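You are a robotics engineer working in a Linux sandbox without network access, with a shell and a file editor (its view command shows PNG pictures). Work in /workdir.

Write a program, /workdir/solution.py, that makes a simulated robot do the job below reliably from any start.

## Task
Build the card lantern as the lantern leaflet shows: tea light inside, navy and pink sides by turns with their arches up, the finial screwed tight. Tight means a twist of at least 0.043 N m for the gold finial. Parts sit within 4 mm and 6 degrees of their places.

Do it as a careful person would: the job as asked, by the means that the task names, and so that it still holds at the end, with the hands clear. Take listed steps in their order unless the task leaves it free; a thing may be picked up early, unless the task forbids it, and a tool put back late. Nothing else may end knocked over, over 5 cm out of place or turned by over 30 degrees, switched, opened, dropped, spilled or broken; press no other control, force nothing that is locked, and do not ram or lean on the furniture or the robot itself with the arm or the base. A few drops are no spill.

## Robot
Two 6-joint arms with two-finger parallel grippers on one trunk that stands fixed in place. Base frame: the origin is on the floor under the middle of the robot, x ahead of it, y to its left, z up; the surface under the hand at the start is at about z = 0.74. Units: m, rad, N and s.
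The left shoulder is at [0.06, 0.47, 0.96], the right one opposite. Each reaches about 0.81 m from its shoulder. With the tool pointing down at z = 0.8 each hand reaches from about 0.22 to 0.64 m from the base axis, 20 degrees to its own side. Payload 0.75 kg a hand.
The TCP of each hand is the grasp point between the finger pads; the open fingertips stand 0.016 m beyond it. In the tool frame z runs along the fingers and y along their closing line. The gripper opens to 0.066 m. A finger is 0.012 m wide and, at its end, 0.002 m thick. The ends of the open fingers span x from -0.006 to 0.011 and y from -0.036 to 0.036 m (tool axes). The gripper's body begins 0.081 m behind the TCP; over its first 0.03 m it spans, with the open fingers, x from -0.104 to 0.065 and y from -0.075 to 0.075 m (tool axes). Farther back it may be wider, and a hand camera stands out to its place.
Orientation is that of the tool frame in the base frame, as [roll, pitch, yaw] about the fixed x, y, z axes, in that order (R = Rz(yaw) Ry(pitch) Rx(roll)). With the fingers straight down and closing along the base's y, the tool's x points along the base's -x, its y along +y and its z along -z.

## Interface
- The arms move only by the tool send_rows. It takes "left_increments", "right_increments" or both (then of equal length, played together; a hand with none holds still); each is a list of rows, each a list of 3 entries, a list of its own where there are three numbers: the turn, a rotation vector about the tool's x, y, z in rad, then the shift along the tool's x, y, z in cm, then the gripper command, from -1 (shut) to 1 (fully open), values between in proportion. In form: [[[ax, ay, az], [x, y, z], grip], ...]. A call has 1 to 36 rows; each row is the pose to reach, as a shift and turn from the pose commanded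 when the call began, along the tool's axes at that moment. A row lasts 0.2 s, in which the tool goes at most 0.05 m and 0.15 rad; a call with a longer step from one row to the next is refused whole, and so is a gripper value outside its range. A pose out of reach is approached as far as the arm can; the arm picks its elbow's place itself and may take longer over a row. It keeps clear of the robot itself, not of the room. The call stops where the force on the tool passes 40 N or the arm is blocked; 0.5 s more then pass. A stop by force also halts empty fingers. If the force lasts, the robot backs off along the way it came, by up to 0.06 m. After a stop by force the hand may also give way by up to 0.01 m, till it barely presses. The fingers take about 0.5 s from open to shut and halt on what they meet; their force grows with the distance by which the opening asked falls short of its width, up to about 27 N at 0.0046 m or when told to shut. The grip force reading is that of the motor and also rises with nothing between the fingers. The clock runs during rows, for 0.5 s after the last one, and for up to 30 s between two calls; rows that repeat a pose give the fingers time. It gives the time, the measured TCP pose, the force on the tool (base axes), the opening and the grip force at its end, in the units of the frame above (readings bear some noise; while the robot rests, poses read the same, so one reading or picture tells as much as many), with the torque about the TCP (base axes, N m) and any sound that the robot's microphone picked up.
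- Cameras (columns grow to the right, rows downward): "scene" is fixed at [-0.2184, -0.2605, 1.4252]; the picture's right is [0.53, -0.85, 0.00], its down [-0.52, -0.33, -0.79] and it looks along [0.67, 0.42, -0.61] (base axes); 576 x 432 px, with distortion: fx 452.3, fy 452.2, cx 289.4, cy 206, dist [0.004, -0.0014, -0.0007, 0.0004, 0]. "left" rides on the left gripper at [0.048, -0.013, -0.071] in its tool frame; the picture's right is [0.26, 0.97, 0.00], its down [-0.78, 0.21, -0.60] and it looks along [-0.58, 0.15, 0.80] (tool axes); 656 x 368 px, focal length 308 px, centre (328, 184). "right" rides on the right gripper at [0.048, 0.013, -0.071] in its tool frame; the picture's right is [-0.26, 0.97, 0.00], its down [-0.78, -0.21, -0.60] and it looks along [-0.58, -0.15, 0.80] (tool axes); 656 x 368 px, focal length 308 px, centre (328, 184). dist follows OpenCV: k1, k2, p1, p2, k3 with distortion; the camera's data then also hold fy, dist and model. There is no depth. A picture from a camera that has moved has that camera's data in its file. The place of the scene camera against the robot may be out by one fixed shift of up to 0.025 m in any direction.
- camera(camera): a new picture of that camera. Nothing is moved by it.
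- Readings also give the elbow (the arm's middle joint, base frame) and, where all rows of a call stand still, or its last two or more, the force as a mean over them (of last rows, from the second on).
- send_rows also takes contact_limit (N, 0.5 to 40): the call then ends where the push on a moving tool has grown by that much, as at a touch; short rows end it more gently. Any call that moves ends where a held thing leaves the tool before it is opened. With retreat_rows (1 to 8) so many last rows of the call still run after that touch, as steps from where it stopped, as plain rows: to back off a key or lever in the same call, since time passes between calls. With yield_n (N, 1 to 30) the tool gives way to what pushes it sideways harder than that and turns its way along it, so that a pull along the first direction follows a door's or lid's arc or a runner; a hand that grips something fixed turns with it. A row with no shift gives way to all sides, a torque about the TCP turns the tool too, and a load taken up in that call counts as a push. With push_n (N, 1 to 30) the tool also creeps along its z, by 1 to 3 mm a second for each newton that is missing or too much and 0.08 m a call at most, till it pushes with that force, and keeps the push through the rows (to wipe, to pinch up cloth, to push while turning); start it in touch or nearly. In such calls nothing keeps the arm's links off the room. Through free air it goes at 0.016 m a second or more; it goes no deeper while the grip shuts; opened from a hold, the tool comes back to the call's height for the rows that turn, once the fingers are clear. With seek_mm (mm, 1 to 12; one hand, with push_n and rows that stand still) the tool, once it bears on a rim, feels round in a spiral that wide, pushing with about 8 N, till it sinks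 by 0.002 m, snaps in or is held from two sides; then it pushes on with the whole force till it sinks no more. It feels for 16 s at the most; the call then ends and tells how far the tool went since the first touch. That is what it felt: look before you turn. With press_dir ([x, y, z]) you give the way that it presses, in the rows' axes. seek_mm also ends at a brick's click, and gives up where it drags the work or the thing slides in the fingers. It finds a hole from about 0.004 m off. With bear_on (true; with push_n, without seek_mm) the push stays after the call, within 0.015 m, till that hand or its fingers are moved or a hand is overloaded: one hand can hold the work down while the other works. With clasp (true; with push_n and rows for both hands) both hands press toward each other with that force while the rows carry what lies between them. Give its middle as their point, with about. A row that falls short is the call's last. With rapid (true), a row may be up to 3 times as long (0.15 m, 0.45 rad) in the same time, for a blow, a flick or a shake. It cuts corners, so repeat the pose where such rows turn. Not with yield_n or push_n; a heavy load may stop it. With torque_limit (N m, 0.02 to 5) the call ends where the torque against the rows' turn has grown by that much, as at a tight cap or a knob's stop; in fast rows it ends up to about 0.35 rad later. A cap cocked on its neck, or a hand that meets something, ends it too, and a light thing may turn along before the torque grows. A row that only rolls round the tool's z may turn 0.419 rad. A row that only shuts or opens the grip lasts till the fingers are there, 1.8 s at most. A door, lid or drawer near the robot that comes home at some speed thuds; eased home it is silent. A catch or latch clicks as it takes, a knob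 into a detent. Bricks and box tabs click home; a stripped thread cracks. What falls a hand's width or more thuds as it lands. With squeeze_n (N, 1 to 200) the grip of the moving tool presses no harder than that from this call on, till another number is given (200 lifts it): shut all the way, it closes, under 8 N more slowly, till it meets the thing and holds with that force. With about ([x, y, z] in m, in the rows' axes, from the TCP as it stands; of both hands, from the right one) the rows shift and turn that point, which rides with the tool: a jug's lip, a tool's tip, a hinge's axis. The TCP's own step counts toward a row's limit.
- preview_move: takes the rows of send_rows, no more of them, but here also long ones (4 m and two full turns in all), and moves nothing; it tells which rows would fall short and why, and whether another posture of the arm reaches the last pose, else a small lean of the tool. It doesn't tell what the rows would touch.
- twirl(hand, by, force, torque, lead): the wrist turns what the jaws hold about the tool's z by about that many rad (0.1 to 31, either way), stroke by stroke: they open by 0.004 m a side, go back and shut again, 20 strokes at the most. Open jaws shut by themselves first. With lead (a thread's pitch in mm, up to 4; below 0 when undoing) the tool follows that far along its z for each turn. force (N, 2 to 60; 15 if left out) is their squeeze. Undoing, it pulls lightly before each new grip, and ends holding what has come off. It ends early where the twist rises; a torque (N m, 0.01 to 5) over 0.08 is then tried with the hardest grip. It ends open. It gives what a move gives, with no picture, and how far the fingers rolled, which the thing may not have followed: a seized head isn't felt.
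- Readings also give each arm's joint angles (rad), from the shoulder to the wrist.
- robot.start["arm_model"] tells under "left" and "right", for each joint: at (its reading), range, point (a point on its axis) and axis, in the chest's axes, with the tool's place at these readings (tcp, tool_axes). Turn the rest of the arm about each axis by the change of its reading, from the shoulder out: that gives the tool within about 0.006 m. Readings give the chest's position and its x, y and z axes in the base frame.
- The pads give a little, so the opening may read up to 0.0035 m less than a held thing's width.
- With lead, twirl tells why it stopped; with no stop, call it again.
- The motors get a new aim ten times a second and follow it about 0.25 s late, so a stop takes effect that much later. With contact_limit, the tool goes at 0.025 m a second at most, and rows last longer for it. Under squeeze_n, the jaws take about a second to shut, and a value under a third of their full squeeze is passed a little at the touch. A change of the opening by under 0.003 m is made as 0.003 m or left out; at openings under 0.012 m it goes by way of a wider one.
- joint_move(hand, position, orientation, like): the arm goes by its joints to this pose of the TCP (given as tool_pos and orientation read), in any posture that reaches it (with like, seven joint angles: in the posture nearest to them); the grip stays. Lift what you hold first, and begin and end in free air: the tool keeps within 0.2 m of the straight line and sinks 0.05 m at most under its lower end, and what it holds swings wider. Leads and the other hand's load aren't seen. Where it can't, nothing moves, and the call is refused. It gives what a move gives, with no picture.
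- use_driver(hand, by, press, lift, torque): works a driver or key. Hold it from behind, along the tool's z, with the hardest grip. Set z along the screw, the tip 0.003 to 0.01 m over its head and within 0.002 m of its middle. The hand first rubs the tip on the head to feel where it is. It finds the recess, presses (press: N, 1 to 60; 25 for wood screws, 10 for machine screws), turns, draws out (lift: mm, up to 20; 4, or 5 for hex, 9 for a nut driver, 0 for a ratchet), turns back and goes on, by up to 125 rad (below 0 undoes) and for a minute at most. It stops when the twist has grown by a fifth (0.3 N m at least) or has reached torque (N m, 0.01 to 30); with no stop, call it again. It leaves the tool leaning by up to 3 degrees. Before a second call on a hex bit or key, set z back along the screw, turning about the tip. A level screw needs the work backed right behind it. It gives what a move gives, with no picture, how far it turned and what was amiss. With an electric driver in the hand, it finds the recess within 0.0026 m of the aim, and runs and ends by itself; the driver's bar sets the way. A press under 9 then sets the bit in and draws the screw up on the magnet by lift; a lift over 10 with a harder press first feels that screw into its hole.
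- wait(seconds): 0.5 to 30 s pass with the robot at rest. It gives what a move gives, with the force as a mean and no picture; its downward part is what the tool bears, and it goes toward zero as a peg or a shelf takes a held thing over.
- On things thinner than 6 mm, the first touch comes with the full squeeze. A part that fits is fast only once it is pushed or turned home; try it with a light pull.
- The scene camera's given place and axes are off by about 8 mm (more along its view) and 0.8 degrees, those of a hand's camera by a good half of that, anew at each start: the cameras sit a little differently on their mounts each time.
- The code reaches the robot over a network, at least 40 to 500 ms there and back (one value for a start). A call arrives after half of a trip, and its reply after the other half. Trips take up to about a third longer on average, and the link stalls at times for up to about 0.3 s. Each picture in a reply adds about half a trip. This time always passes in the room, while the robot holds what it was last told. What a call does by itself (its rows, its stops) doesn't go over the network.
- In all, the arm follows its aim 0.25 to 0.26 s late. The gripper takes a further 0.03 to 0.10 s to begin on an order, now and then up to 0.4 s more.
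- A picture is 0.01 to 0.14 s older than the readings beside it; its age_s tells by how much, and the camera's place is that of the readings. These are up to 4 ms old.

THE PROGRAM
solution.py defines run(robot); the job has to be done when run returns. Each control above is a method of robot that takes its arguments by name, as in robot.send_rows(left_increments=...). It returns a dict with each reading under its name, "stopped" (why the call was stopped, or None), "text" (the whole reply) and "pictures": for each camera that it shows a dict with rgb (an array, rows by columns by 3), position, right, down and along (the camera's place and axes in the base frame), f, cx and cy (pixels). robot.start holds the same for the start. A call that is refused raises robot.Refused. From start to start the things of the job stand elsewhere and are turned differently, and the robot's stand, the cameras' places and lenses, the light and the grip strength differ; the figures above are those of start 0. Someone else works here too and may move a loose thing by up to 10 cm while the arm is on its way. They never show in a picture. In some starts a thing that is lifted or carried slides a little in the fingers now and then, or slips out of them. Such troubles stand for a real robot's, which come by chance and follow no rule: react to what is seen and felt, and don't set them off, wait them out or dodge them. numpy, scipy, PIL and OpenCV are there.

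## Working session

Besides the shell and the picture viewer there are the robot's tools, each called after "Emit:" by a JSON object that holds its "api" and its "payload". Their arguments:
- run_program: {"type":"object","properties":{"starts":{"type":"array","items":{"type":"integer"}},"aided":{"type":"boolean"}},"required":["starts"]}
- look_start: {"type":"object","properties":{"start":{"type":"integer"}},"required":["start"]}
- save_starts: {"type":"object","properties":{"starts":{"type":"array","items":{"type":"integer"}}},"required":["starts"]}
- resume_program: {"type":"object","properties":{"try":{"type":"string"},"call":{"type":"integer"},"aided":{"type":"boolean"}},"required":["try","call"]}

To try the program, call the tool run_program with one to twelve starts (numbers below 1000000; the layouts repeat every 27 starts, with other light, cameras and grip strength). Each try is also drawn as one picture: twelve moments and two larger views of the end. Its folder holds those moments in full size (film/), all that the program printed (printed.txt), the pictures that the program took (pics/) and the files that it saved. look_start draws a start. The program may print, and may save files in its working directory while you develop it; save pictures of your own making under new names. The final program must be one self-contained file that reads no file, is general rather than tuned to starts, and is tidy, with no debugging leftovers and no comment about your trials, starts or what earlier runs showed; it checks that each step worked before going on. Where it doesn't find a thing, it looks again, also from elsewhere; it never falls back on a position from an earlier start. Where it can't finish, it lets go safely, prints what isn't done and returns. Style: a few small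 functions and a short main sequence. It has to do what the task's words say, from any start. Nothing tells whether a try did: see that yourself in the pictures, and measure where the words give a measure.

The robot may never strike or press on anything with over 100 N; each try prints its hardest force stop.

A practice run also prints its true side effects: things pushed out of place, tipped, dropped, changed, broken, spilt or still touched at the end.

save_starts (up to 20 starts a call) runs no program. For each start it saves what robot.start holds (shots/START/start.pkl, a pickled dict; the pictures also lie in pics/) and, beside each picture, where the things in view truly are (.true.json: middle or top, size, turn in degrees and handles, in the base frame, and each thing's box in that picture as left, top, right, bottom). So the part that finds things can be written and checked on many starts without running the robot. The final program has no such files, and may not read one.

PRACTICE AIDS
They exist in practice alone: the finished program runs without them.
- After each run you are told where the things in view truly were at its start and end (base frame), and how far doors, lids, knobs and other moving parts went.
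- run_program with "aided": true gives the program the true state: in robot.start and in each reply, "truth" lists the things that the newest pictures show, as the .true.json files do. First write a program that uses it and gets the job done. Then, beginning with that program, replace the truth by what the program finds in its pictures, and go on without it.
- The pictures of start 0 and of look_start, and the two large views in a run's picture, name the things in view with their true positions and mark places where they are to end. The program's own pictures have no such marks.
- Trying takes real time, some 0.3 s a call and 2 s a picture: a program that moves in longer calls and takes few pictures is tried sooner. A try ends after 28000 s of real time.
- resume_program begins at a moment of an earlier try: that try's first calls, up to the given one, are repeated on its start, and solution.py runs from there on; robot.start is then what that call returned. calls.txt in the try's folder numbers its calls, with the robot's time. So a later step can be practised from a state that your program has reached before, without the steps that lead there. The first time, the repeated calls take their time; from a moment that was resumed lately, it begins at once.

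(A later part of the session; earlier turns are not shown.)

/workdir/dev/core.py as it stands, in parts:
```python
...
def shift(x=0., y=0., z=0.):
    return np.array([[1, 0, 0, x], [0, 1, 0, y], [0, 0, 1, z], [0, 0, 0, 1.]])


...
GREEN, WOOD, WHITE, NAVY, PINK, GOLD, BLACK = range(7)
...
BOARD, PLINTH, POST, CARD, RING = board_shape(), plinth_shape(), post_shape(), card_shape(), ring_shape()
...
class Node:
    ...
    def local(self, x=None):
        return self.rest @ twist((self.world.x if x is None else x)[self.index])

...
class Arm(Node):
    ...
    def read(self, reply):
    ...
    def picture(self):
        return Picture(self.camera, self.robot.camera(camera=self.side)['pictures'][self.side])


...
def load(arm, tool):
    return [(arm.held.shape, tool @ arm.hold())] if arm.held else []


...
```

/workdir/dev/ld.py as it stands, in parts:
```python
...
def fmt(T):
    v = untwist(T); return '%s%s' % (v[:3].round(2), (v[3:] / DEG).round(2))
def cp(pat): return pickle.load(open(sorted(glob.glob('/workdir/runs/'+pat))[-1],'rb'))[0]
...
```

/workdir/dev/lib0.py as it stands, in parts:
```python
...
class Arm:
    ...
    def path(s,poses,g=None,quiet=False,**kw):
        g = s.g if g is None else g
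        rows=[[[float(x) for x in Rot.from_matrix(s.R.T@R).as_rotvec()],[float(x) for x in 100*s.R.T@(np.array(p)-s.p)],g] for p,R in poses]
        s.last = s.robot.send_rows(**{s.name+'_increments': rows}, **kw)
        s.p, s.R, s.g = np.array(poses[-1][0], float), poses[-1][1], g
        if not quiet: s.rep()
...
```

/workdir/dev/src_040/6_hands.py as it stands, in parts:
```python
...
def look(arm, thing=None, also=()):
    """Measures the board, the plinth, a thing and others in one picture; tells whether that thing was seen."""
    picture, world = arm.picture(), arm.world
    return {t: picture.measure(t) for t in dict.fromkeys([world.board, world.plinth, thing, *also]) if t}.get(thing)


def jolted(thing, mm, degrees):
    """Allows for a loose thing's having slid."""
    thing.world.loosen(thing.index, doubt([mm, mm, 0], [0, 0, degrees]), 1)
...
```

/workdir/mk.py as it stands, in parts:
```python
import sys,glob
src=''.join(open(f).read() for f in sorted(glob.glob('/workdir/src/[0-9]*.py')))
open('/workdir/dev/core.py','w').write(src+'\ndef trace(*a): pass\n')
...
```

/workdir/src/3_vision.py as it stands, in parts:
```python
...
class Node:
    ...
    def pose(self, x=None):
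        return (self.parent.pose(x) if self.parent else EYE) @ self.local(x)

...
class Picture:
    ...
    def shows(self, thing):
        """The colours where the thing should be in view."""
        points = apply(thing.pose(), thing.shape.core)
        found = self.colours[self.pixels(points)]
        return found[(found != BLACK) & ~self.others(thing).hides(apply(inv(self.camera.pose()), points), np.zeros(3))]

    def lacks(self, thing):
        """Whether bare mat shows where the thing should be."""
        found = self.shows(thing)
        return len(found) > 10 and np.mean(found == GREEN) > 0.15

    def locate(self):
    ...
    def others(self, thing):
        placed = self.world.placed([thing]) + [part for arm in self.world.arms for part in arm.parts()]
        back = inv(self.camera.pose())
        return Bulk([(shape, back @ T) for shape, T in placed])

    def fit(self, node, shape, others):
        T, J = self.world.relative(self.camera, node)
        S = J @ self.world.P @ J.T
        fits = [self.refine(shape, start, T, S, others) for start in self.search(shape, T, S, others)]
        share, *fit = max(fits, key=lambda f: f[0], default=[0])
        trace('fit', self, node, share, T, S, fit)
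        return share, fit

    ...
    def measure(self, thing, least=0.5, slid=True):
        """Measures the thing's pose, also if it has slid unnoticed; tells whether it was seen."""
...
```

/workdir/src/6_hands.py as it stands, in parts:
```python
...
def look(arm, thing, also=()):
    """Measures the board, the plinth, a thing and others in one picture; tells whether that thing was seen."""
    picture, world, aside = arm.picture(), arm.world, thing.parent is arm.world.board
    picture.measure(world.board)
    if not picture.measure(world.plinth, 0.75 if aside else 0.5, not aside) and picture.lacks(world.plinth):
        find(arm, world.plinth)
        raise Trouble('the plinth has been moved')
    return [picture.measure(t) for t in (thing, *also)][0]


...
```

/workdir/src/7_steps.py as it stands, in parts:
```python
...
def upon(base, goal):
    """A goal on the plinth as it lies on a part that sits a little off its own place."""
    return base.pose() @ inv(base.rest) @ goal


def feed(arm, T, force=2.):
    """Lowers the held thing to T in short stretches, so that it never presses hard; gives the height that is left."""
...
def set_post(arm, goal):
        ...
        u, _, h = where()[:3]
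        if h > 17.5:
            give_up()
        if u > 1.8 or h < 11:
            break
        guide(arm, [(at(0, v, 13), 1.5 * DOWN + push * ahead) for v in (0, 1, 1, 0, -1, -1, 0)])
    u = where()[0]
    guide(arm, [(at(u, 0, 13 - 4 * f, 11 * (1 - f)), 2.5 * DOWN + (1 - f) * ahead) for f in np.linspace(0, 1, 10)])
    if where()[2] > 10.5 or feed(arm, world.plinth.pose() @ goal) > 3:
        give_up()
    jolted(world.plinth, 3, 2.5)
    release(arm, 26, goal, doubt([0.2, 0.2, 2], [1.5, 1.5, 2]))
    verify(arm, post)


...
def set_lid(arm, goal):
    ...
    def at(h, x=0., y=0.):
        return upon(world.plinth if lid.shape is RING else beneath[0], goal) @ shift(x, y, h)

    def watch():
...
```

```bash
cd /workdir; cat dev/jp.py; cat dev/ld.py; cat dev/harness.py; ls runs/042_start18 | tail -40 | tr '\n' ' '
```

```text
import sys,cv2,glob,numpy as np
run=sorted(glob.glob('/workdir/runs/%s*'%sys.argv[1]))[0]; sc=float(sys.argv[2]); cols=int(sys.argv[3]); ims=[]
for a in sys.argv[4:]:
    v=[int(x) for x in a.split(',')]; im=cv2.imread(run+'/v%04d.jpg'%v[0])
    if len(v)>1: im=im[v[2]:v[2]+v[4],v[1]:v[1]+v[3]]
    im=cv2.resize(im,None,fx=sc,fy=sc,interpolation=cv2.INTER_AREA if sc<1 else cv2.INTER_CUBIC); cv2.putText(im,str(v[0]),(5,20),0,.6,(0,255,255),2); ims.append(im)
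h,w=max(i.shape[0] for i in ims),max(i.shape[1] for i in ims)
ims=[np.pad(i,((0,h-i.shape[0]),(0,w-i.shape[1]),(0,0))) for i in ims]
while len(ims)%cols: ims.append(np.zeros_like(ims[0]))
cv2.imwrite('/workdir/dev/a.png',np.vstack([np.hstack(ims[i:i+cols]) for i in range(0,len(ims),cols)]))
import sys,pickle,glob,time; sys.path.insert(0,'/workdir/dev')
import core; sys.modules['lantern']=core
from core import *
core.shape_named=lambda n:getattr(core,n)
np.set_printoptions(precision=2,suppress=True,linewidth=170)
def fmt(T):
    v = untwist(T); return '%s%s' % (v[:3].round(2), (v[3:] / DEG).round(2))
def cp(pat): return pickle.load(open(sorted(glob.glob('/workdir/runs/'+pat))[-1],'rb'))[0]
def pic(pat):
    w,cam,rgb,lens=pickle.load(open(sorted(glob.glob('/workdir/runs/'+pat))[-1],'rb'))
    if rgb.ndim<3: rgb=cv2.imdecode(rgb,1)
    return Picture(cam,dict(rgb=rgb,f=lens.focal,cx=lens.centre[0]+.5,cy=lens.centre[1]+.5))
# ---- development harness
import pickle, time, os, glob, sys
np.set_printoptions(precision=2, suppress=True, linewidth=170)
DEV = type('D', (), dict(n=0, t=0., pics=[], world=None, verbose=True, calls=0, last=None, log=[], path=None, spent={}))
T0 = time.time()
def P(*a): print('[%d %.0fs]' % (DEV.calls, DEV.t), *a, flush=True)
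def fmt(T):
    v = untwist(T); return '%s%s' % (v[:3].round(2), (v[3:] / DEG).round(2))
class Spy:
    def __init__(s, robot): s._r = robot; s.start = robot.start; s.Refused = robot.Refused
    def __getattr__(s, name):
        f = getattr(s._r, name)
        def g(**kw):
            DEV.calls += 1
            DEV.kw = kw; t = time.time(); r = f(**kw); DEV.spent[name] = DEV.spent.get(name, 0) + time.time() - t; DEV.t = r.get('time', DEV.t); DEV.last = {**(DEV.last or {}), **r}
            return r
        return g
    def __reduce__(s): return (dict, ())
def overlay(pic):
    im = pic.drawn if hasattr(pic, 'drawn') else cv2.resize(pic.rgb.astype('uint8')[:, :, ::-1], None, fx=2, fy=2, interpolation=cv2.INTER_CUBIC)
    back = inv(pic.camera.pose())
    for t in pic.done[-1:]:
        for p in pic.lens.visible(t.shape, back @ t.pose(), pic.others(t), 5.)[2]:
            cv2.circle(im, (int(round(2 * p[0] + 0.5)), int(round(2 * p[1] + 0.5))), 1, (0, 0, 255), -1)
    return im
def flush_pic():
    if DEV.pics:
        pic, name = DEV.pics.pop()
        im = pic.drawn
        cv2.imwrite(name, im[::-1, ::-1] if im.shape[1] == 1312 else im, [cv2.IMWRITE_JPEG_QUALITY, 88])
_measure = Picture.measure
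def measure(pic, thing, *a, **k):
    if not hasattr(pic, 'done'):
        flush_pic(); pic.done = []; DEV.n += 1; pic.tag = 'v%04d' % DEV.calls; DEV.pics.append((pic, pic.tag + '.jpg'))
        pickle.dump((pic.world, pic.camera, cv2.imencode('.png', pic.rgb.astype('uint8'))[1], pic.lens), open(pic.tag + '.pkl', 'wb'))
    ok = _measure(pic, thing, *a, **k)
    pic.done.append(thing); pic.drawn = overlay(pic)
    return ok
Picture.measure = measure
def trace(kind, *a):
    if kind == 'fit':
        pic, thing, share, T, S, fit = a
        if fit and share > 0:
            d = untwist(inv(T) @ fit[0])
            P('  fit', getattr(pic.camera.parent, 'side', 'scene')[0], getattr(thing, 'name', 'tips'), '%.2f m%.0f' % (share, d @ np.linalg.solve(S + 1e-12 * np.eye(6), d)), fmt(inv(T) @ fit[0]))
    elif kind == 'reply':
        arm, r = a
        f, names = sys._getframe(), []
        while f: names.append(f.f_code.co_name); f = f.f_back
        DEV.log.append(dict(call=DEV.calls, t=DEV.t, side=arm.side, shoulder=arm.chain.shoulder, command=arm.command, rows=DEV.kw.get(arm.side + '_increments'), q=arm.q, opening=arm.opening, names=names[2:9],
                            path=DEV.path if 'drive' in names else None, held=arm.held and arm.held.name, way=arm.way, trim=arm.trim.copy(), force=r[arm.side + '_contact_force'], stopped=r['stopped']))
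        odd = [k for k in r if not k.startswith(('left_', 'right_', 'chest')) and k not in ('stopped', 'text', 'time', 'pictures', 'truth') and 'joints allow' not in k]
        if r.get('stopped') or odd: P('  reply', arm.side, r.get('stopped'), {k: r[k] for k in odd}, arm.opening, r[arm.side + '_grip_force'], r[arm.side + '_contact_force'])
    elif kind == 'route': pass
    elif kind == 'drive': DEV.path = a[1:]
    elif kind == 'plan':
        c, thing, (a1, G1, t1), (a2, G2, t2) = a[0]
        d = lambda T: 'az %.0f tilt %.0f' % (np.arctan2(T[1, 2], T[0, 2]) / DEG, np.arccos(-T[2, 2]) / DEG)
        P('PLAN %.1f' % c, thing.name, a1.side, G1[:3, 3].round(), d(thing.pose() @ t1 @ G1), '->', a2.side, G2[:3, 3].round(), d(a[1] @ t2 @ G2))
    elif kind == 'spread': P('  spread', a[0].name, '%.2f' % a[1])
    else: P(kind, *a)
def checkpoint(obj, name):
    pickle.dump((obj, DEV.calls), open('cp_%s_%.2f.pkl' % (name.replace(' ', ''), DEV.t), 'wb')); P('CHECKPOINT', name, 'wall %.0f cpu %.0f' % (time.time() - T0, time.process_time()), {k: round(v) for k, v in DEV.spent.items()})
SHAPES = {k: v for k, v in list(globals().items()) if isinstance(v, Shape)}
def shape_named(n): return globals()[n]
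Shape.__reduce__ = lambda s: (shape_named, (next(k for k, v in SHAPES.items() if v is s),))
def restore(robot):
    t = robot.start['time']
    def dist(f):
        if abs(float(f[:-4].split('_')[-1]) - t) > 1.5: return 9
        try: w = pickle.load(open(f, 'rb'))[0]
        except Exception: return 9
        return round(sum(np.abs(a.q - np.array(robot.start[a.side + '_joint angles'])[[0, 1, 3, 4, 5, 6]] * a.mirror()).max() for a in w.arms), 3) + abs(float(f[:-4].split('_')[-1]) - t) / 100
    f = min(sorted(glob.glob('/workdir/runs/*/cp_*.pkl'), reverse=True), key=dist)
    w, DEV.calls = pickle.load(open(f, 'rb')); DEV.t = t; P('restored', f, dist(f))
    for a in w.arms: a.robot = robot; a.read(robot.start)
    return w
_assemble, _survey, _run, _fetch = assemble, survey, run, fetch
def assemble(world, name, *a):
    _assemble(world, name, *a); world.done += 1; checkpoint(world, name)
def fetch(world, *a):
    r = _fetch(world, *a); checkpoint(world, 'held'); return r
def survey(world):
    _survey(world); sd = np.sqrt(np.diag(world.P)); world.done = 0
    for a in world.arms: P('off', world.x[a.offset] / DEG, sd[a.offset] / DEG, 'mount', world.x[a.camera.index] / doubt(1, 1), sd[a.camera.index][:3])
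    P('board', fmt(world.board.pose())); checkpoint(world, 'survey')
def run(robot):
    robot = Spy(robot)
    try:
        if robot.start['time'] == 0: return _run(robot)
        w = restore(robot)
        for step in STEPS[w.done:][:globals().get('ONLY', 99)]: assemble(w, *step)
        if w.done == len(STEPS): clear_hands(w)
    finally: flush_pic(); pickle.dump(DEV.log, open('log.pkl', 'wb')); print(' ' * 2500); P('END')
_me = type(sys)('lantern'); _me.__dict__.update(globals()); sys.modules['lantern'] = _me
for _k, _v in list(globals().items()):
    if (isinstance(_v, type) or _k == 'shape_named') and _v.__module__ == __name__: _v.__module__ = 'lantern'
v0422.jpg v0422.pkl v0424.jpg v0424.pkl v0428.jpg v0428.pkl v0430.jpg v0430.pkl v0432.jpg v0432.pkl v0436.jpg v0436.pkl v0438.jpg v0438.pkl v0442.jpg v0442.pkl v0444.jpg v0444.pkl v0446.jpg v0446.pkl v0450.jpg v0450.pkl v0452.jpg v0452.pkl v0456.jpg v0456.pkl v0458.jpg v0458.pkl v0460.jpg v0460.pkl v0464.jpg v0464.pkl v0466.jpg v0466.pkl v0470.jpg v0470.pkl v0472.jpg v0472.pkl v0474.jpg v0474.pkl 
```

```bash
cd /workdir; python dev/jp.py 042_start18 1 1 396 400
```

```text
(no output)
```

View /workdir/dev/a.png

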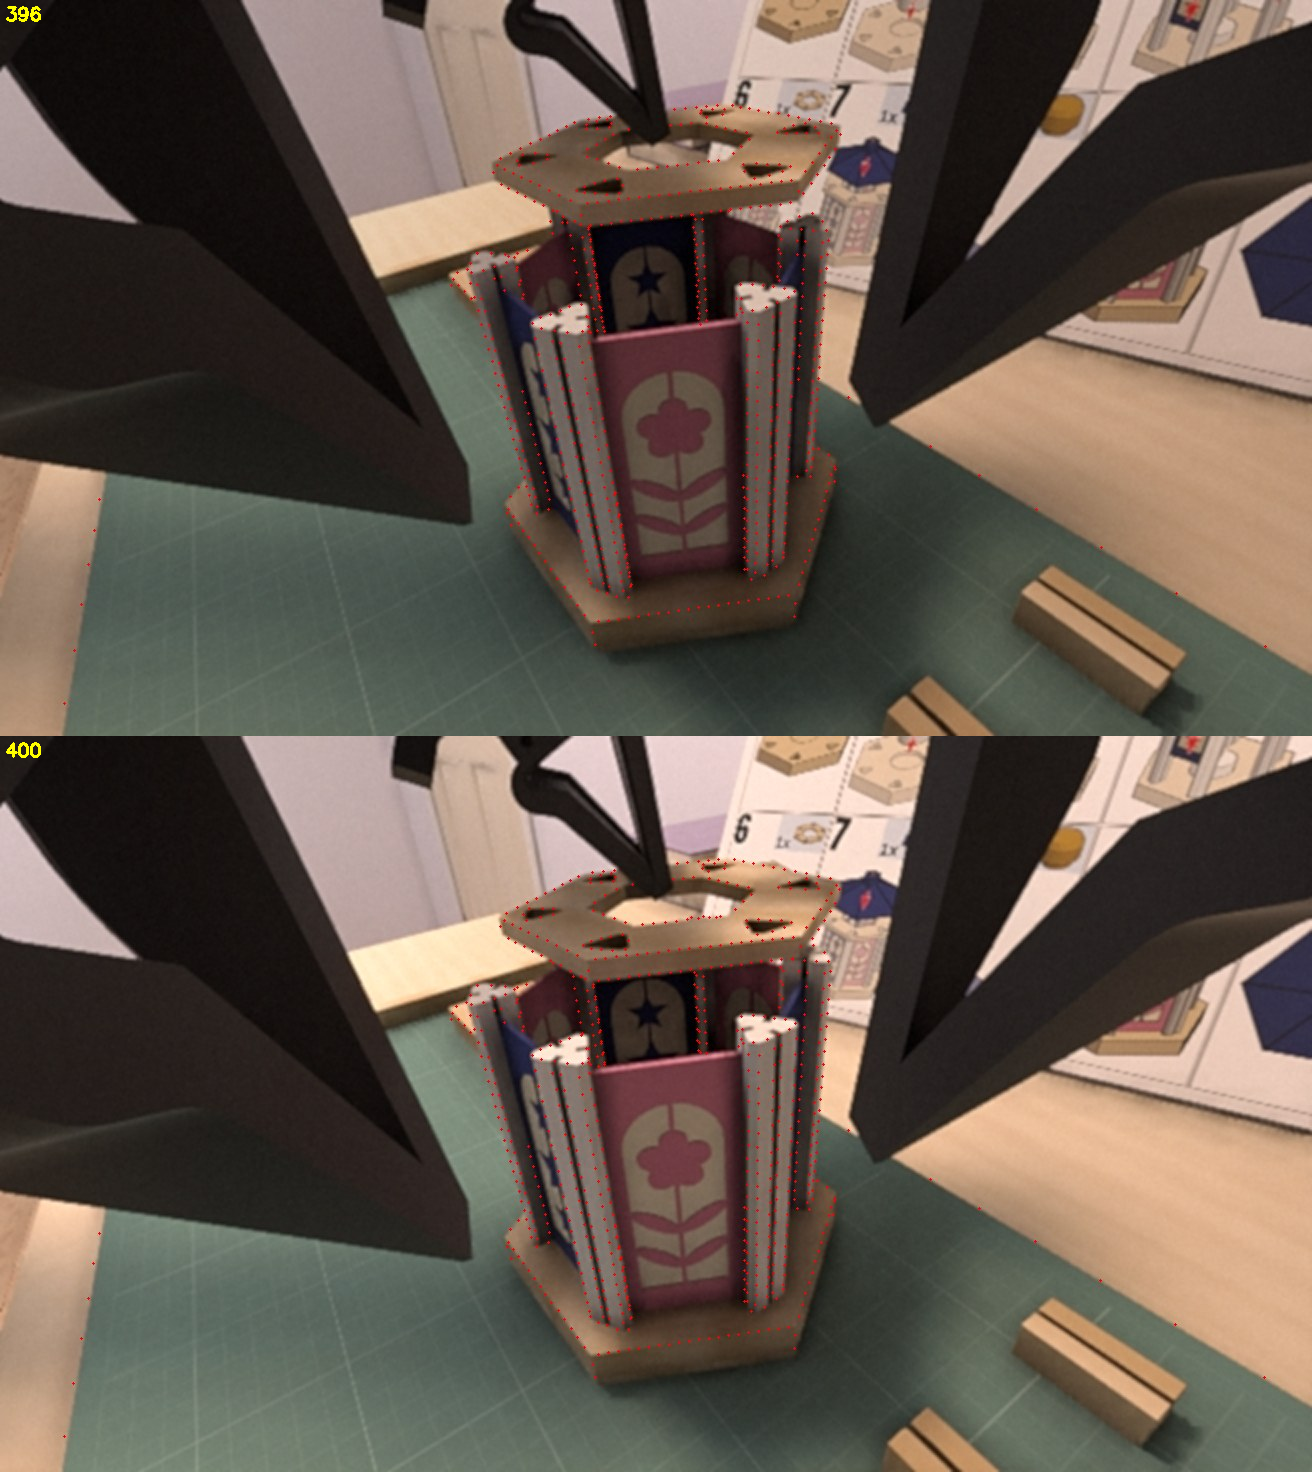

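```bash
cd /workdir; cat dev/drops.py; python - <<'E'
import sys; sys.path.insert(0,'dev')
from ld import *
w=cp('042_start18/cp_held_930*')
print(fmt(w.plinth.rest), fmt(w.plinth.local()))
E
grep -n "INJECT" runs/042_start20/printed.txt; sed -n '/INJECT/,$p' runs/042_start20/printed.txt | cut -c1-170 | head -70
```

```text
DROPS = {18: ['tea light'], 20: ['post', 'finial'], 21: ['post']}
_take_up = take_up
def take_up(arm, thing, G, way):
    if not hasattr(DEV, 'drops'):
        here = np.array(arm.robot.start['right_tool_pos'] + arm.robot.start['left_tool_pos'])
        def same(s):
            d = pickle.load(open('/workdir/shots/%d/start.pkl' % s, 'rb'))
            return np.abs(np.array(d['right_tool_pos'] + d['left_tool_pos']) - here).max() < 1e-4
        DEV.s, DEV.drops = next(((s, list(v)) for s, v in DROPS.items() if same(s)), (0, [])); P('DROPS', DEV.drops)
    w = arm.world
    if thing.name == 'finial' and 'finial' in DEV.drops:
        DEV.drops.remove('finial'); P('INJECT high grip')
        _take_up(arm, thing, shift(z=6) @ G, way); thing.rest = thing.rest @ shift(z=6); return
    _take_up(arm, thing, G, way)
    if thing.name in DEV.drops and (DEV.s != 20 or w.done == 3):
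        DEV.drops.remove(thing.name); P('INJECT', thing.name)
        if DEV.s == 21: arm.fingers(way.width + 8); arm.fingers(0)
        else: w.plinth.rest = shift(*{18: (-50, 60), 20: (10, 45)}[DEV.s]) @ w.plinth.rest @ rz(8 * DEG)
[-41. -42.   0.][0. 0. 0.] [6.33 2.77 0.12][-0.01 -0.01  2.31]
108:[90 213s] INJECT post
[90 213s] INJECT post
[90 213s] CHECKPOINT held wall 304 cpu 18 {'send_rows': 245, 'joint_move': 1, 'camera': 38}
[92 215s]   fit l board 0.66 m0 [-0.01 -0.01 -0.  ][-0.  0.  0.]
[92 215s]   fit l plinth 0.11 m0 [ 0.25 -0.08  0.11][ 0.   -0.01  0.  ]
[92 215s]   fit l plinth 0.53 m47 [-17.44 -42.15   0.96][-0.07  0.04 -7.59]
[92 215s]   fit l post 0.87 m0 [-0.38  0.48 -0.02][0.32 0.36 0.27]
[94 221s]  at [ 0.73 -2.72  7.04 -0.63 10.7  -0.34]
[94 221s]  at [ 0.73 -2.72  7.04 -0.63 10.7  -0.34]
[95 223s]  at [ 0.38 -2.67  1.11 -0.61  0.09  0.35]
[96 225s]  feed [-0.57  1.23 -4.97  0.29 -0.04  0.13]
[100 230s]   fit l board 0.92 m2 [-0.65 -0.31 -0.45][-0.06  0.08 -0.01]
[100 230s]   fit l plinth 0.15 m13 [ 1.61 -3.34  0.75][-0.2   0.03  4.33]
[100 230s]   fit l plinth 0.29 m5 [-11.18  -7.06   0.18][-0.1  -0.06 -2.55]
[100 230s]   fit l post 0.90 m5 [ 0.46 -0.01 -3.99][ 0.46  0.07 -0.72]
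[100 230s] VERIFY post True [ 0.04  0.   -3.86  0.44  0.1  -0.47] [ 9.69 47.3   0.02][-0.    0.    8.11]
[100 230s] station left [-0.69  0.62  1.4   0.03  0.83 -0.28] 0.9135840558596501
[103 241s]   fit l board 0.95 m0 [0.28 0.33 0.06][ 0.03 -0.01 -0.01]
[103 241s]   fit l plinth 0.13 m4 [-1.12  1.47  0.54][-0.1   0.02 -1.49]
[103 241s]   fit l plinth 0.15 m39 [ 24.39 -31.52   0.92][-0.14 -0.01 -9.28]
[104 241s]   fit l board 0.93 m0 [-0.04  0.05 -0.02][0.   0.01 0.  ]
[104 241s]  spot plinth 1.07 [ 27 142   0]
[104 241s]   fit l plinth 0.14 m1 [-0.43 -0.11  0.03][-0.04 -0.19 -0.02]
[104 241s]   fit l plinth 0.14 m1 [-0.43 -0.11  0.03][-0.04 -0.19 -0.02]
[104 241s]   fit l plinth 0.15 m2 [ 0.15  0.7  -0.05][-0.04 -0.07 -0.18]
[104 241s]   fit l plinth 0.15 m0 [0.08 0.79 0.04][-0.03 -0.04 -0.17]
[106 244s]   fit l board 0.93 m0 [ 0.06  0.08 -0.01][ 0.01 -0.    0.02]
[106 244s]  spot plinth 1.06 [ 39 150   0]
[106 244s]   fit l plinth 0.26 m0 [-0.87 -0.6  -0.2 ][-0.04  0.03 -1.42]
[106 244s]   fit l plinth 0.33 m2 [  9.24 -10.64  -0.27][0.08 0.01 4.81]
[106 244s]   fit l plinth 0.22 m4 [ 0.54 -1.25 -0.23][ 0.05 -0.    2.56]
[106 244s]   fit l plinth 0.29 m8 [-9.58 -5.27  0.97][-0.12  0.05 -6.54]
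[108 247s]   fit l board 0.96 m0 [0.18 0.05 0.08][ 0.01 -0.03 -0.02]
[108 247s]  spot plinth 1.17 [-45 -10   0]
[108 247s]   fit l plinth 0.81 m20 [45.19 11.37  0.62][-0.13 -0.07  0.07]
Once more, since the plinth has been moved.
[108 247s] PLAN 0.5 post left [-1.  4. 42.] az -62 tilt 42 -> left [-1.  4. 42.] az -60 tilt 42
[111 254s]   fit l board 0.40 m0 [-0.11  0.01 -0.09][ 0.01  0.01 -0.01]
[111 254s]   fit l plinth 0.93 m3 [-0.39 -0.49 -0.23][-0.11  0.06 -0.24]
[111 254s]   fit l post 0.14 m10 [-0.99 -0.07 -0.17][ 0.03 -2.96  0.4 ]
[112 254s]   fit l board 0.80 m0 [-0.03 -0.   -0.01][ 0.    0.01 -0.01]
[112 254s]   fit l post 0.14 m1 [-0.59 -0.28  0.14][0.58 0.8  0.66]
[115 258s]   fit l post 0.17 m16 [-4.01  0.11  3.75][ 0.94 -0.96 -0.38]
[117 264s]   fit l board 0.96 m0 [-0.08  0.33 -0.16][ 0.02  0.01 -0.04]
[117 264s]   fit l post 0.14 m4 [-0.15  0.21 -6.32][ 0.4  -0.05  0.41]
[119 268s]   fit l board 0.94 m0 [ 0.08  0.07 -0.05][-0.   -0.01  0.02]
[119 268s]   fit l post 0.11 m3 [-0.03  0.07 -2.6 ][ 1.68 -0.18 -0.73]
[121 272s]   fit l board 0.95 m2 [ 0.2   0.84 -0.21][0.05 0.04 0.05]
[121 272s]   fit l post 0.31 m0 [0.08 0.03 0.19][ 0.17 -0.15 -0.23]
[123 280s]   fit l board 0.91 m1 [-0.37  0.15 -0.25][-0.01  0.06  0.04]
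[123 280s]   fit l post 0.21 m2 [-0.29 -0.31  3.64][-0.42 -0.2   0.58]
[125 286s]   fit l board 0.87 m1 [ 0.36 -0.22  0.47][-0.   -0.04 -0.04]
[125 286s]   fit l post 0.22 m0 [ 0.14  0.08 -1.16][-0.08  0.29  0.54]
[127 293s]   fit r board 0.95 m0 [-0.4   0.19 -0.19][-0.    0.05  0.06]
[127 293s]   fit r post 0.35 m1 [-0.18 -0.77 -0.32][-0.72 -0.4   1.16]
[129 296s]   fit r board 0.93 m1 [0.19 0.48 0.14][ 0.11 -0.04 -0.01]
[129 296s]   fit r post 0.32 m9 [-0.19 -0.41 -8.67][ 0.01 -0.85  0.11]
[131 301s]   fit r board 0.93 m1 [ 0.2  -0.18 -0.55][-0.01  0.04 -0.01]
[131 301s]   fit r post 0.43 m1 [-0.03  0.24  1.16][-0.86 -0.02  0.14]
[133 308s]   fit r board 0.99 m0 [-0.13  0.19 -0.02][0.02 0.02 0.02]
[133 308s]   fit r post 0.37 m3 [-0.21  0.1   1.4 ][-0.88 -1.65  0.34]
Once more, since the post is nowhere to be seen.
[135 315s] PLAN 0.5 post left [-1.  4. 42.] az -62 tilt 42 -> left [-1.  4. 42.] az -60 tilt 42
[138 322s]   fit l board 0.26 m0 [-0.11  0.01 -0.11][ 0.01  0.02 -0.01]
[138 322s]   fit l plinth 0.95 m2 [-0.19 -0.07 -0.51][ 0.    0.1  -0.07]
[138 322s]   fit l post 0.14 m0 [-0.17  0.16  0.36][-0.15 -0.12 -0.4 ]
[139 322s]   fit l board 0.36 m0 [-0.03 -0.   -0.01][ 0.    0.01 -0.01]
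[139 322s]   fit l post 0.13 m30 [-2.27 -0.12 -0.41][-0.15 -5.07  0.97]
[142 326s]   fit l post 0.15 m19 [-4.44 -0.13  3.19][ 0.69 -1.05  0.35]
[144 332s]   fit l board 0.97 m0 [0.17 0.15 0.14][ 0.06 -0.04 -0.03]
[144 332s]   fit l post 0.17 m4 [-0.49 -0.25 -3.5 ][-2.13  0.    0.76]
```

```bash
cd /workdir; cat > dev/plstat.py <<'E'
import re,glob,pickle,collections,sys,numpy as np
res=collections.defaultdict(list); feeds=[]
for d in sorted(glob.glob('/workdir/runs/04[0-2]_start*')):
    txt=open(d+'/printed.txt').read()
    if 'INJECT' in txt: continue
    log=pickle.load(open(d+'/log.pkl','rb')); names={l['call']:l['names'] for l in log}
    calls=collections.defaultdict(list)
    for m in re.finditer(r'^\[(\d+) \d+s\]   fit (\w) (.+?) (-?\d\.\d\d) m',txt,re.M): calls[int(m[1])].append((m[3],float(m[4])))
    for c,f in calls.items():
        k=c
        while k not in names and k>0: k-=1
        n=names.get(k,[]); step=next((x for x in n if x.startswith('set_') or x in('pick','hand_over','survey','tighten','run_down','start')),'?')
        if 'release' in n: step+='/verify'
        p=[s for t,s in f if t=='plinth']
        res[step].append((max(p) if p else 0,d[-12:],c))
    last=None
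    for l in txt.splitlines():
        if ' feed ' in l: last=l
        if 'VERIFY post' in l and last: feeds.append(float(last.split('[')[-1].split()[2]))
for k,v in res.items():
    s=np.array([x[0] for x in v]); print(k,len(s),'none',(s==0).sum(),'<.35',((s>0)&(s<.35)).sum(),'<.5',((s>0)&(s<.5)).sum(),'<.6',((s>0)&(s<.6)).sum(),[x for x in sorted(v) if x[0]>0][:3])
print(np.percentile(feeds,[0,1,5,50,95,99,100]))
E
python dev/plstat.py
```

```text
survey 292 none 6 <.35 0 <.5 0 <.6 0 [(0.78, '042_start107', 12), (0.81, '042_start107', 14), (0.81, '042_start107', 16)]
pick 541 none 158 <.35 2 <.5 4 <.6 6 [(0.26, '042_start107', 67), (0.34, '042_start101', 65), (0.38, '042_start104', 68)]
set_tea_light 33 none 0 <.35 0 <.5 0 <.6 0 [(0.83, '042_start107', 37), (0.94, '/041_start20', 37), (0.95, '042_start103', 33)]
set_tea_light/verify 33 none 0 <.35 0 <.5 0 <.6 0 [(0.87, '042_start107', 44), (0.94, '042_start100', 40), (0.95, '/040_start17', 37)]
set_post 209 none 6 <.35 0 <.5 0 <.6 0 [(0.68, '/041_start21', 59), (0.69, '/041_start21', 67), (0.7, '042_start107', 159)]
set_post/verify 192 none 0 <.35 0 <.5 0 <.6 0 [(0.7, '042_start107', 168), (0.81, '/041_start20', 156), (0.81, 's/040_start4', 146)]
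set_side 874 none 0 <.35 0 <.5 0 <.6 0 [(0.68, '/041_start16', 325), (0.68, '042_start106', 298), (0.7, '/040_start19', 325)]
set_side/verify 195 none 0 <.35 0 <.5 0 <.6 0 [(0.66, '042_start103', 250), (0.72, 's/040_start9', 228), (0.74, '042_start106', 216)]
hand_over 71 none 0 <.35 0 <.5 0 <.6 0 [(0.81, '042_start107', 228), (0.85, '/041_start14', 208), (0.86, '/041_start20', 292)]
set_lid 251 none 32 <.35 0 <.5 0 <.6 1 [(0.58, 's/040_start4', 331), (0.62, 's/040_start6', 320), (0.63, 's/040_start4', 333)]
set_lid/verify 65 none 0 <.35 0 <.5 0 <.6 0 [(0.64, '/040_start19', 375), (0.66, 's/040_start4', 350), (0.68, '042_start104', 417)]
start 160 none 160 <.35 0 <.5 0 <.6 0 []
run_down 579 none 579 <.35 0 <.5 0 <.6 0 []
tighten 942 none 942 <.35 0 <.5 0 <.6 0 []
[-1.21   -0.9124 -0.684  -0.13    0.47    0.984   2.78  ]
```

```bash
cd /workdir; cat dev/ed.py; cp -r src dev/src_042; python - <<'E'
def sub(f,a,b):
    p='/workdir/src/'+f; s=open(p).read(); assert s.count(a)==1,(f,a,s.count(a)); open(p,'w').write(s.replace(a,b))
sub('3_vision.py','''        """Whether bare mat shows where the thing should be."""
        found = self.shows(thing)
        return len(found) > 10 and np.mean(found == GREEN) > 0.15
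''','''        """Whether the thing's edges should be in view and are not."""
        return 0 < self.fit(thing, thing.shape, self.others(thing))[0] < 0.35
''')
sub('6_hands.py','''    picture, world, aside = arm.picture(), arm.world, thing.parent is arm.world.board
    picture.measure(world.board)
    if not picture.measure(world.plinth, 0.75 if aside else 0.5, not aside) and picture.lacks(world.plinth):
''','''    picture, world = arm.picture(), arm.world
    picture.measure(world.board)
    if thing.parent is world.board:
        picture.measure(world.plinth, 0.75, False)
    elif not picture.measure(world.plinth) and picture.lacks(world.plinth):
''')
sub('7_steps.py','''        return upon(world.plinth if lid.shape is RING else beneath[0], goal) @ shift(x, y, h)
''','''        return (world.plinth.pose() @ goal if lid.shape is RING else upon(beneath[0], goal)) @ shift(x, y, h)
''')
sub('7_steps.py','''or feed(arm, world.plinth.pose() @ goal) > 3:''','''or abs(feed(arm, world.plinth.pose() @ goal)) > 3:''')
E
grep -n "\.rest" src/*.py; python mk.py; python mk.py dev/drops.py; cat mk.py
```

```text
def sub(p,a,b):
    p='/workdir/'+p; s=open(p).read(); assert s.count(a)==1,(p,a,s.count(a)); open(p,'w').write(s.replace(a,b))
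def between(p,a,b,new):
    p='/workdir/'+p; s=open(p).read(); i=s.index(a); j=s.index(b,i) if b else len(s); open(p,'w').write(s[:i]+new+s[j:])
src/3_vision.py:69:        self.world, self.parent, self.rest, self.index = world, parent, rest, world.states(sigmas)
src/3_vision.py:75:        return self.rest @ twist((self.world.x if x is None else x)[self.index])
src/3_vision.py:81:        self.parent, self.rest = parent, rest
src/3_vision.py:110:        self.rest, world.x[self.index] = self.rest @ R, A @ world.x[self.index]
src/3_vision.py:240:        before = thing.parent, thing.rest, world.x.copy(), world.P
src/3_vision.py:245:        thing.parent, thing.rest, world.x, world.P = before
src/6_hands.py:268:        off = stray(thing, thing.parent.pose() @ thing.rest)
src/7_steps.py:25:    return base.pose() @ inv(base.rest) @ goal
import sys,glob
src=''.join(open(f).read() for f in sorted(glob.glob('/workdir/src/[0-9]*.py')))
open('/workdir/dev/core.py','w').write(src+'\ndef trace(*a): pass\n')
if len(sys.argv)>1:
    if sys.argv[1]=='final':
        import re
        open('/workdir/solution.py','w').write(re.sub(r'(?m)^ *trace\(.*\n','',src).rstrip()+'\n')
    else:
        open('/workdir/solution.py','w').write(src+'\n'+''.join(open(f).read() for f in ['/workdir/dev/harness.py']+sys.argv[1:]))
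```

Emit:
{"api": "run_program", "payload": {"starts": [18,20]}}

```text
start 18: the program ran to its end; ended at 1247 s after 598 calls; force stops 0; side effects: none; picture: runs/043_start18/film.png
truly, at the start (base frame, m): grooved post middle [0.518, 0.171, 0.81], turned -60.0 degrees; grooved post middle [0.518, 0.223, 0.81], turned -60.0 degrees; grooved post middle [0.518, 0.275, 0.81], turned -60.0 degrees; grooved post middle [0.576, 0.171, 0.81], turned -60.0 degrees; grooved post middle [0.576, 0.223, 0.81], turned -60.0 degrees; grooved post middle [0.576, 0.275, 0.81], turned -60.0 degrees; navy star side middle [0.514, -0.12, 0.8], turned -90.0 degrees; pink flower side middle [0.514, -0.196, 0.8], turned -90.0 degrees; navy star side middle [0.514, -0.272, 0.8], turned -90.0 degrees; pink flower side middle [0.58, -0.12, 0.8], turned -90.0 degrees; navy star side middle [0.58, -0.196, 0.8], turned -90.0 degrees; pink flower side middle [0.58, -0.272, 0.8], turned -90.0 degrees; battery tea light middle [0.375, 0.03, 0.768], turned 154.0 degrees; crown ring middle [0.385, 0.215, 0.762], turned -90.0 degrees; lantern roof middle [0.319, -0.223, 0.78], turned 113.0 degrees; gold finial middle [0.391, -0.067, 0.761], turned -72.0 degrees
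truly, at the end (base frame, m): grooved post middle [0.554, 0.038, 0.814], turned -97.0 degrees; grooved post middle [0.501, -0.035, 0.814], turned -97.0 degrees; grooved post middle [0.513, 0.068, 0.814], turned -157.0 degrees; grooved post middle [0.465, 0.048, 0.814], turned -97.0 degrees; grooved post middle [0.458, -0.005, 0.814], turned -37.0 degrees; navy star side middle [0.462, 0.021, 0.818], turned -97.0 degrees; pink flower side middle [0.489, 0.057, 0.818], turned -157.0 degrees; navy star side middle [0.525, -0.026, 0.818], turned -157.0 degrees; pink flower side middle [0.48, -0.021, 0.818], turned -37.0 degrees; navy star side middle [0.533, 0.052, 0.818], turned -37.0 degrees; crown ring middle [0.507, 0.016, 0.871], turned -37.0 degrees; lantern roof middle [0.507, 0.016, 0.899], turned 141.0 degrees; gold finial middle [0.507, 0.016, 0.932], turned 9.0 degrees
                                                                                                                                                                                                                                                                                                                                                                                                                                                                                                                                                                                                                                                                                                                                                                                                                                                                                                                                                                                                                                                                                                                                                                                                                                                                                                                                                                                                                                                                                                                                                                  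                                                                                                                                                                                                                                                                                                                                                                                                                                                                                                                                                                                                                                                                                                                                                                                                                                                                                                                                                                                                                 
[598 1247s] END

start 20: the program ran to its end; ended at 1284 s after 603 calls; force stops 0; side effects: none; picture: runs/043_start20/film.png
truly, at the start (base frame, m): grooved post middle [0.518, 0.171, 0.81], turned -60.0 degrees; grooved post middle [0.518, 0.223, 0.81], turned -60.0 degrees; grooved post middle [0.518, 0.275, 0.81], turned -60.0 degrees; grooved post middle [0.576, 0.172, 0.81], turned -60.0 degrees; grooved post middle [0.576, 0.224, 0.81], turned -60.0 degrees; grooved post middle [0.576, 0.276, 0.81], turned -60.0 degrees; navy star side middle [0.514, -0.12, 0.8], turned -90.0 degrees; pink flower side middle [0.516, -0.196, 0.8], turned -90.0 degrees; navy star side middle [0.516, -0.272, 0.8], turned -90.0 degrees; pink flower side middle [0.58, -0.12, 0.8], turned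 -90.0 degrees; navy star side middle [0.58, -0.196, 0.8], turned -90.0 degrees; pink flower side middle [0.58, -0.272, 0.8], turned -90.0 degrees; battery tea light middle [0.401, 0.029, 0.768], turned 79.0 degrees; crown ring middle [0.385, 0.215, 0.762], turned -90.0 degrees; lantern roof middle [0.33, -0.237, 0.78], turned 144.0 degrees; gold finial middle [0.4, -0.084, 0.761], turned -20.0 degrees
truly, at the end (base frame, m): grooved post middle [0.555, 0.037, 0.814], turned -98.0 degrees; grooved post middle [0.459, -0.004, 0.814], turned -159.0 degrees; grooved post middle [0.515, 0.068, 0.814], turned -159.0 degrees; grooved post middle [0.465, 0.049, 0.814], turned -99.0 degrees; navy star side middle [0.462, 0.022, 0.818], turned -98.0 degrees; pink flower side middle [0.489, 0.058, 0.818], turned -158.0 degrees; pink flower side middle [0.478, -0.02, 0.818], turned -38.0 degrees; navy star side middle [0.534, 0.051, 0.818], turned -39.0 degrees; crown ring middle [0.506, 0.016, 0.871], turned 142.0 degrees; lantern roof middle [0.506, 0.016, 0.899], turned 79.0 degrees; gold finial middle [0.506, 0.016, 0.932], turned -42.0 degrees
                                                                                                                                                                                                                                                                                                                                                                                                                                                                                                                                                                                                                                                                                                                                                                                                                                                                                                                                                                                                                                                                                                                                                                                                                                                                                 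                                                                                                                                                                                                                                                                                                                                                                                                                                                                                                                                                                                                                                                                                                                                                                                                                                                                                                                                                                                                                                                                                                                                                                                                                                                                                                  
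[603 1284s] END
```

```bash
cd /workdir; for s in 18 20; do echo == $s; grep -E "Once|spot p|INJECT|Stopped|built" runs/043_start$s/printed.txt | cut -c1-150; done; grep -E "screw" runs/043_start20/printed.txt | awk 'NR<8 || NR%6==0' | cut -c1-150; grep -E "screw" runs/043_start20/printed.txt | tail -5 | cut -c1-150
```

```text
== 18
[35 93s] INJECT tea light
[38 95s]  spot plinth 1.03 [ 15 -66   0]
[40 98s]  spot plinth 1.07 [-41 -46   0]
Once more, since the plinth has been moved.
The lantern is built.
== 20
[86 206s] INJECT post
[89 210s]  spot plinth 1.00 [119  90   0]
[91 214s]  spot plinth 0.98 [123  10   0]
[93 217s]  spot plinth 1.08 [  7 142   0]
[95 221s]  spot plinth 1.10 [119  70   0]
[97 226s]  spot plinth 1.12 [  7 154   0]
[99 235s]  spot plinth 1.08 [-61 -82   0]
[101 241s]  spot plinth 1.02 [-173  290    0]
[103 248s]  spot plinth 1.22 [-53 -46   0]
Once more, since the plinth has been moved.
[400 938s] INJECT high grip
The lantern is built.
[408 956s]  screw True 17.95 [ 0.27  0.27 17.94][ 0.34  0.15 90.35] -0.9
[410 959s]  screw True 15.37 [-0.47 -0.26 15.37][-0.01 -0.16 90.08] -1.2
[415 967s]  screw True 5.64 [0.   0.06 5.64][0.01 0.04 5.03] -2.2
[418 973s]  screw True 5.61 [0.01 0.02 5.61][ -0.41   0.29 -62.47] -2.5
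[423 983s]  screw True 5.43 [0.02 0.01 5.43][ -0.33   0.2  -65.27] -5.3
[428 993s]  screw True 5.23 [ 0.01 -0.    5.23][ -0.22   0.22 -65.3 ] -5.3
[433 1003s]  screw True 5.00 [-0.  0.  5.][ -0.18   0.15 -65.11] -5.1
[458 1052s]  screw True 3.84 [-0.01 -0.05  3.84][  0.01   0.22 -65.67] -5.7
[488 1112s]  screw True 2.55 [-0.   -0.08  2.55][  0.02   0.16 -65.39] -5.4
[518 1173s]  screw True 1.16 [-0.   -0.11  1.16][  0.13   0.12 -65.35] -5.4
[536 1202s]  screw True 0.63 [-0.54  0.38  0.63][  0.17   0.09 -64.82] -4.8
[549 1217s]  screw True 0.45 [ 0.01 -0.04  0.45][  0.17   0.05 -65.21] -5.2
[562 1231s]  screw True 0.35 [1.12 1.64 0.23][  0.29   0.09 -65.26] -5.3
[576 1248s]  screw True 0.14 [-0.28  0.41  0.01][  0.24   0.05 -65.14] -5.2
[588 1259s]  screw True 0.10 [-0.5   0.79 -0.01][  0.43  -0.03 -67.56] -7.6
[588 1259s]  screw True 0.10 [-0.5   0.79 -0.01][  0.43  -0.03 -67.56] -7.6
[590 1260s]  screw True 0.10 [-0.34  1.1  -0.05][  0.3    0.05 -67.82] -7.8
[593 1266s]  screw True 0.05 [0.03 0.02 0.05][  0.26  -0.05 -65.78] -5.8
[596 1269s]  screw True 0.06 [-0.21  0.93  0.17][  0.22  -0.02 -74.32] -14.3
[599 1272s]  screw True 0.05 [0.03 0.02 0.05][  0.28   0.   -71.68] -11.7
```

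View /workdir/runs/043_start20/film.png

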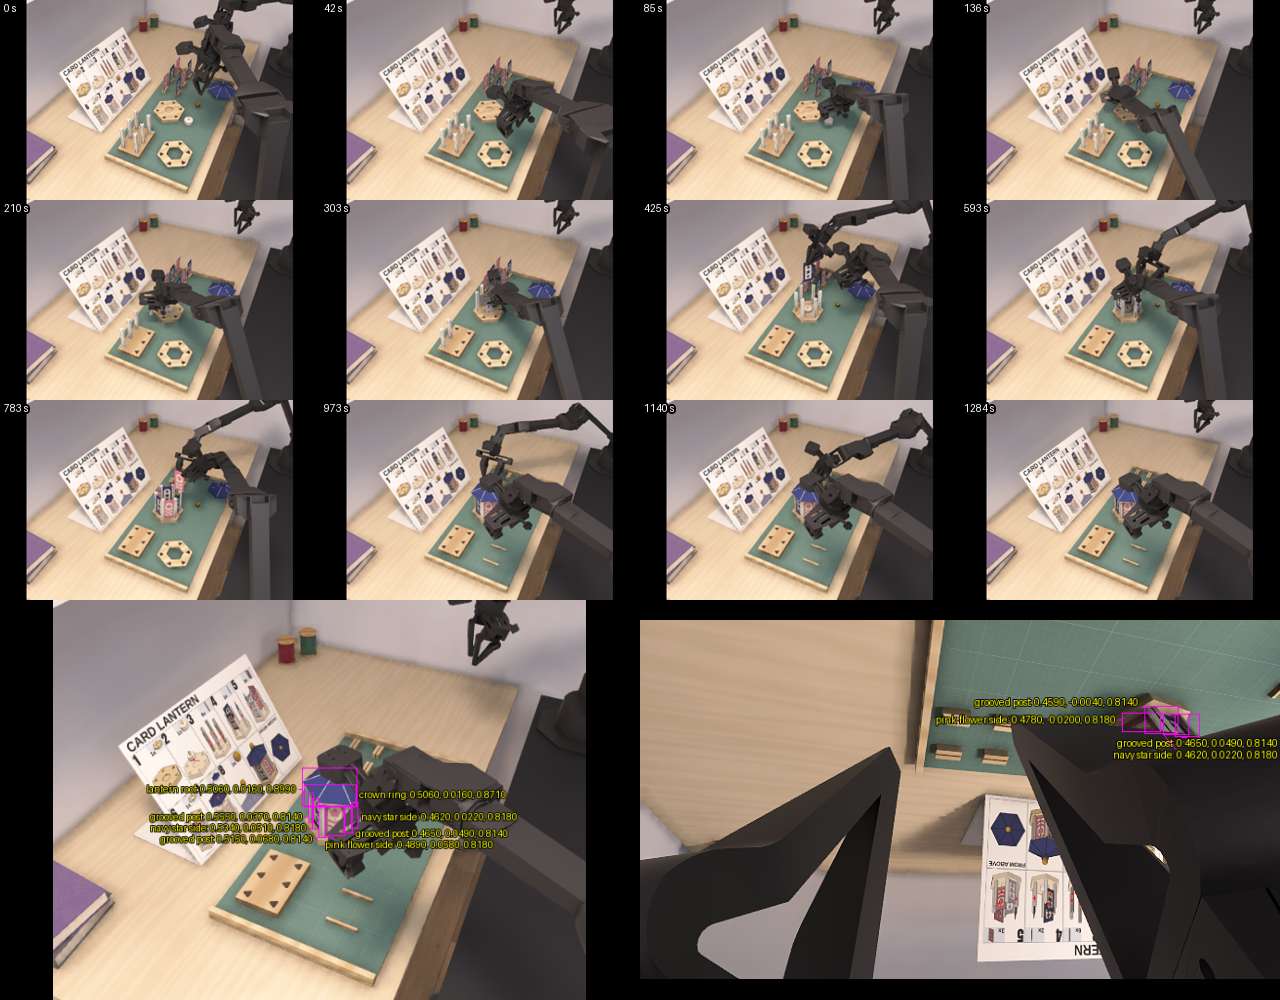

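View /workdir/start0/pics/000_scene.png

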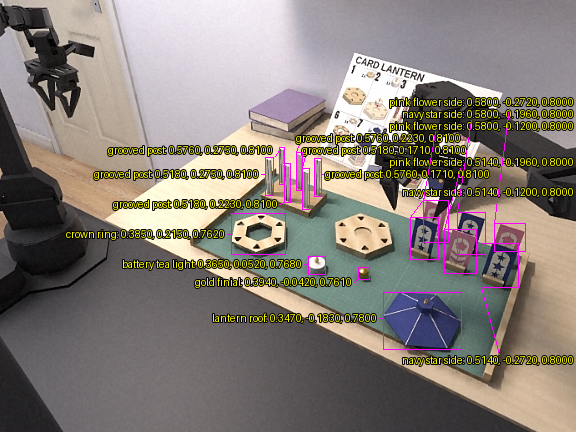

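```bash
cd /workdir; ls shots/0 shots/0/pics; python - <<'E'
import json,glob
for f in sorted(glob.glob('shots/0/pics/*scene*.true.json'))[:1]:
    d=json.load(open(f)); print(type(d), d.keys() if isinstance(d,dict) else len(d))
    L=d if isinstance(d,list) else next(v for v in d.values() if isinstance(v,list))
    print([x.get('name') for x in L]); print(L[0]); print(L[-1])
E
```

```text
shots/0:
pics
start.pkl

shots/0/pics:
000_left.json
000_left.png
000_left.true.json
000_right.json
000_right.png
000_right.true.json
000_scene.json
000_scene.png
000_scene.true.json
<class 'dict'> dict_keys(['time_s', 'things'])
['grooved post', 'grooved post', 'grooved post', 'grooved post', 'grooved post', 'grooved post', 'navy star side', 'pink flower side', 'navy star side', 'pink flower side', 'navy star side', 'pink flower side', 'battery tea light', 'crown ring', 'lantern roof', 'gold finial']
{'name': 'grooved post', 'centre': [0.518, 0.171, 0.81], 'size': [0.014, 0.016, 0.121], 'yaw': -60.0, 'tilt': 0, 'foot_top_z': [0.75, 0.871], 'box': [302, 168, 309, 209]}
{'name': 'gold finial', 'centre': [0.394, -0.042, 0.761], 'size': [0.022, 0.022, 0.022], 'yaw': 132.0, 'tilt': 0, 'foot_top_z': [0.75, 0.772], 'box': [358, 267, 369, 279]}
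```

```bash
cd /workdir; python - <<'E'
import json,glob,collections
c=collections.Counter()
for f in glob.glob('shots/*/pics/*scene*.true.json'):
    for t in json.load(open(f))['things']:
        if 'side' in t['name']: c[(t['tilt'],t['yaw'])]+=1
print(len(glob.glob('shots/*')),c)
E
python mk.py final; wc solution.py; python -m pyflakes solution.py 2>&1 | head; python - <<'E'
import ast,re
src=open('/workdir/solution.py').read(); t=ast.parse(src)
names=re.findall(r'[A-Za-z_]\w*',src)
import collections; cnt=collections.Counter(names)
print('once:',[n.name for n in ast.walk(t) if isinstance(n,(ast.FunctionDef,ast.ClassDef)) and cnt[n.name]<2])
for f in ast.walk(t):
    if isinstance(f,ast.FunctionDef):
        st={n.id for n in ast.walk(f) if isinstance(n,ast.Name) and isinstance(n.ctx,ast.Store)}|{a.arg for a in f.args.args}
        ld={n.id for n in ast.walk(f) if isinstance(n,ast.Name) and isinstance(n.ctx,ast.Load)}
        if st-ld-{'_','self'}: print('unused',f.name,st-ld-{'_','self'})
top={n.id for s in t.body if isinstance(s,ast.Assign) for n in ast.walk(s) if isinstance(n,ast.Name) and isinstance(n.ctx,ast.Store)}
print('consts',[n for n in top if cnt[n]<2])
print('long',[(i+1,len(l)) for i,l in enumerate(src.splitlines()) if len(l)>125])
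print(re.findall(r'.*(?:trace|fmt|open\(|pickle|truth).*',src))
print(sorted([(f.end_lineno-f.lineno+1,f.name) for f in ast.walk(t) if isinstance(f,ast.FunctionDef)])[-10:])
E
```

```text
27 Counter({(1, -90.0): 154, (2, -90.0): 8})
 1684 10032 76845 solution.py
python3.13: No module named pyflakes
once: ['run']
unused between {'arm'}
consts []
long [(625, 129), (638, 126), (1263, 132), (1265, 129), (1267, 130), (1381, 126), (1584, 130)]
[]
[(20, 'start'), (22, 'hand_over'), (22, 'loft'), (22, 'station'), (25, 'search'), (26, 'survey'), (33, 'route'), (35, 'set_lid'), (40, 'set_post'), (56, 'set_side')]
```

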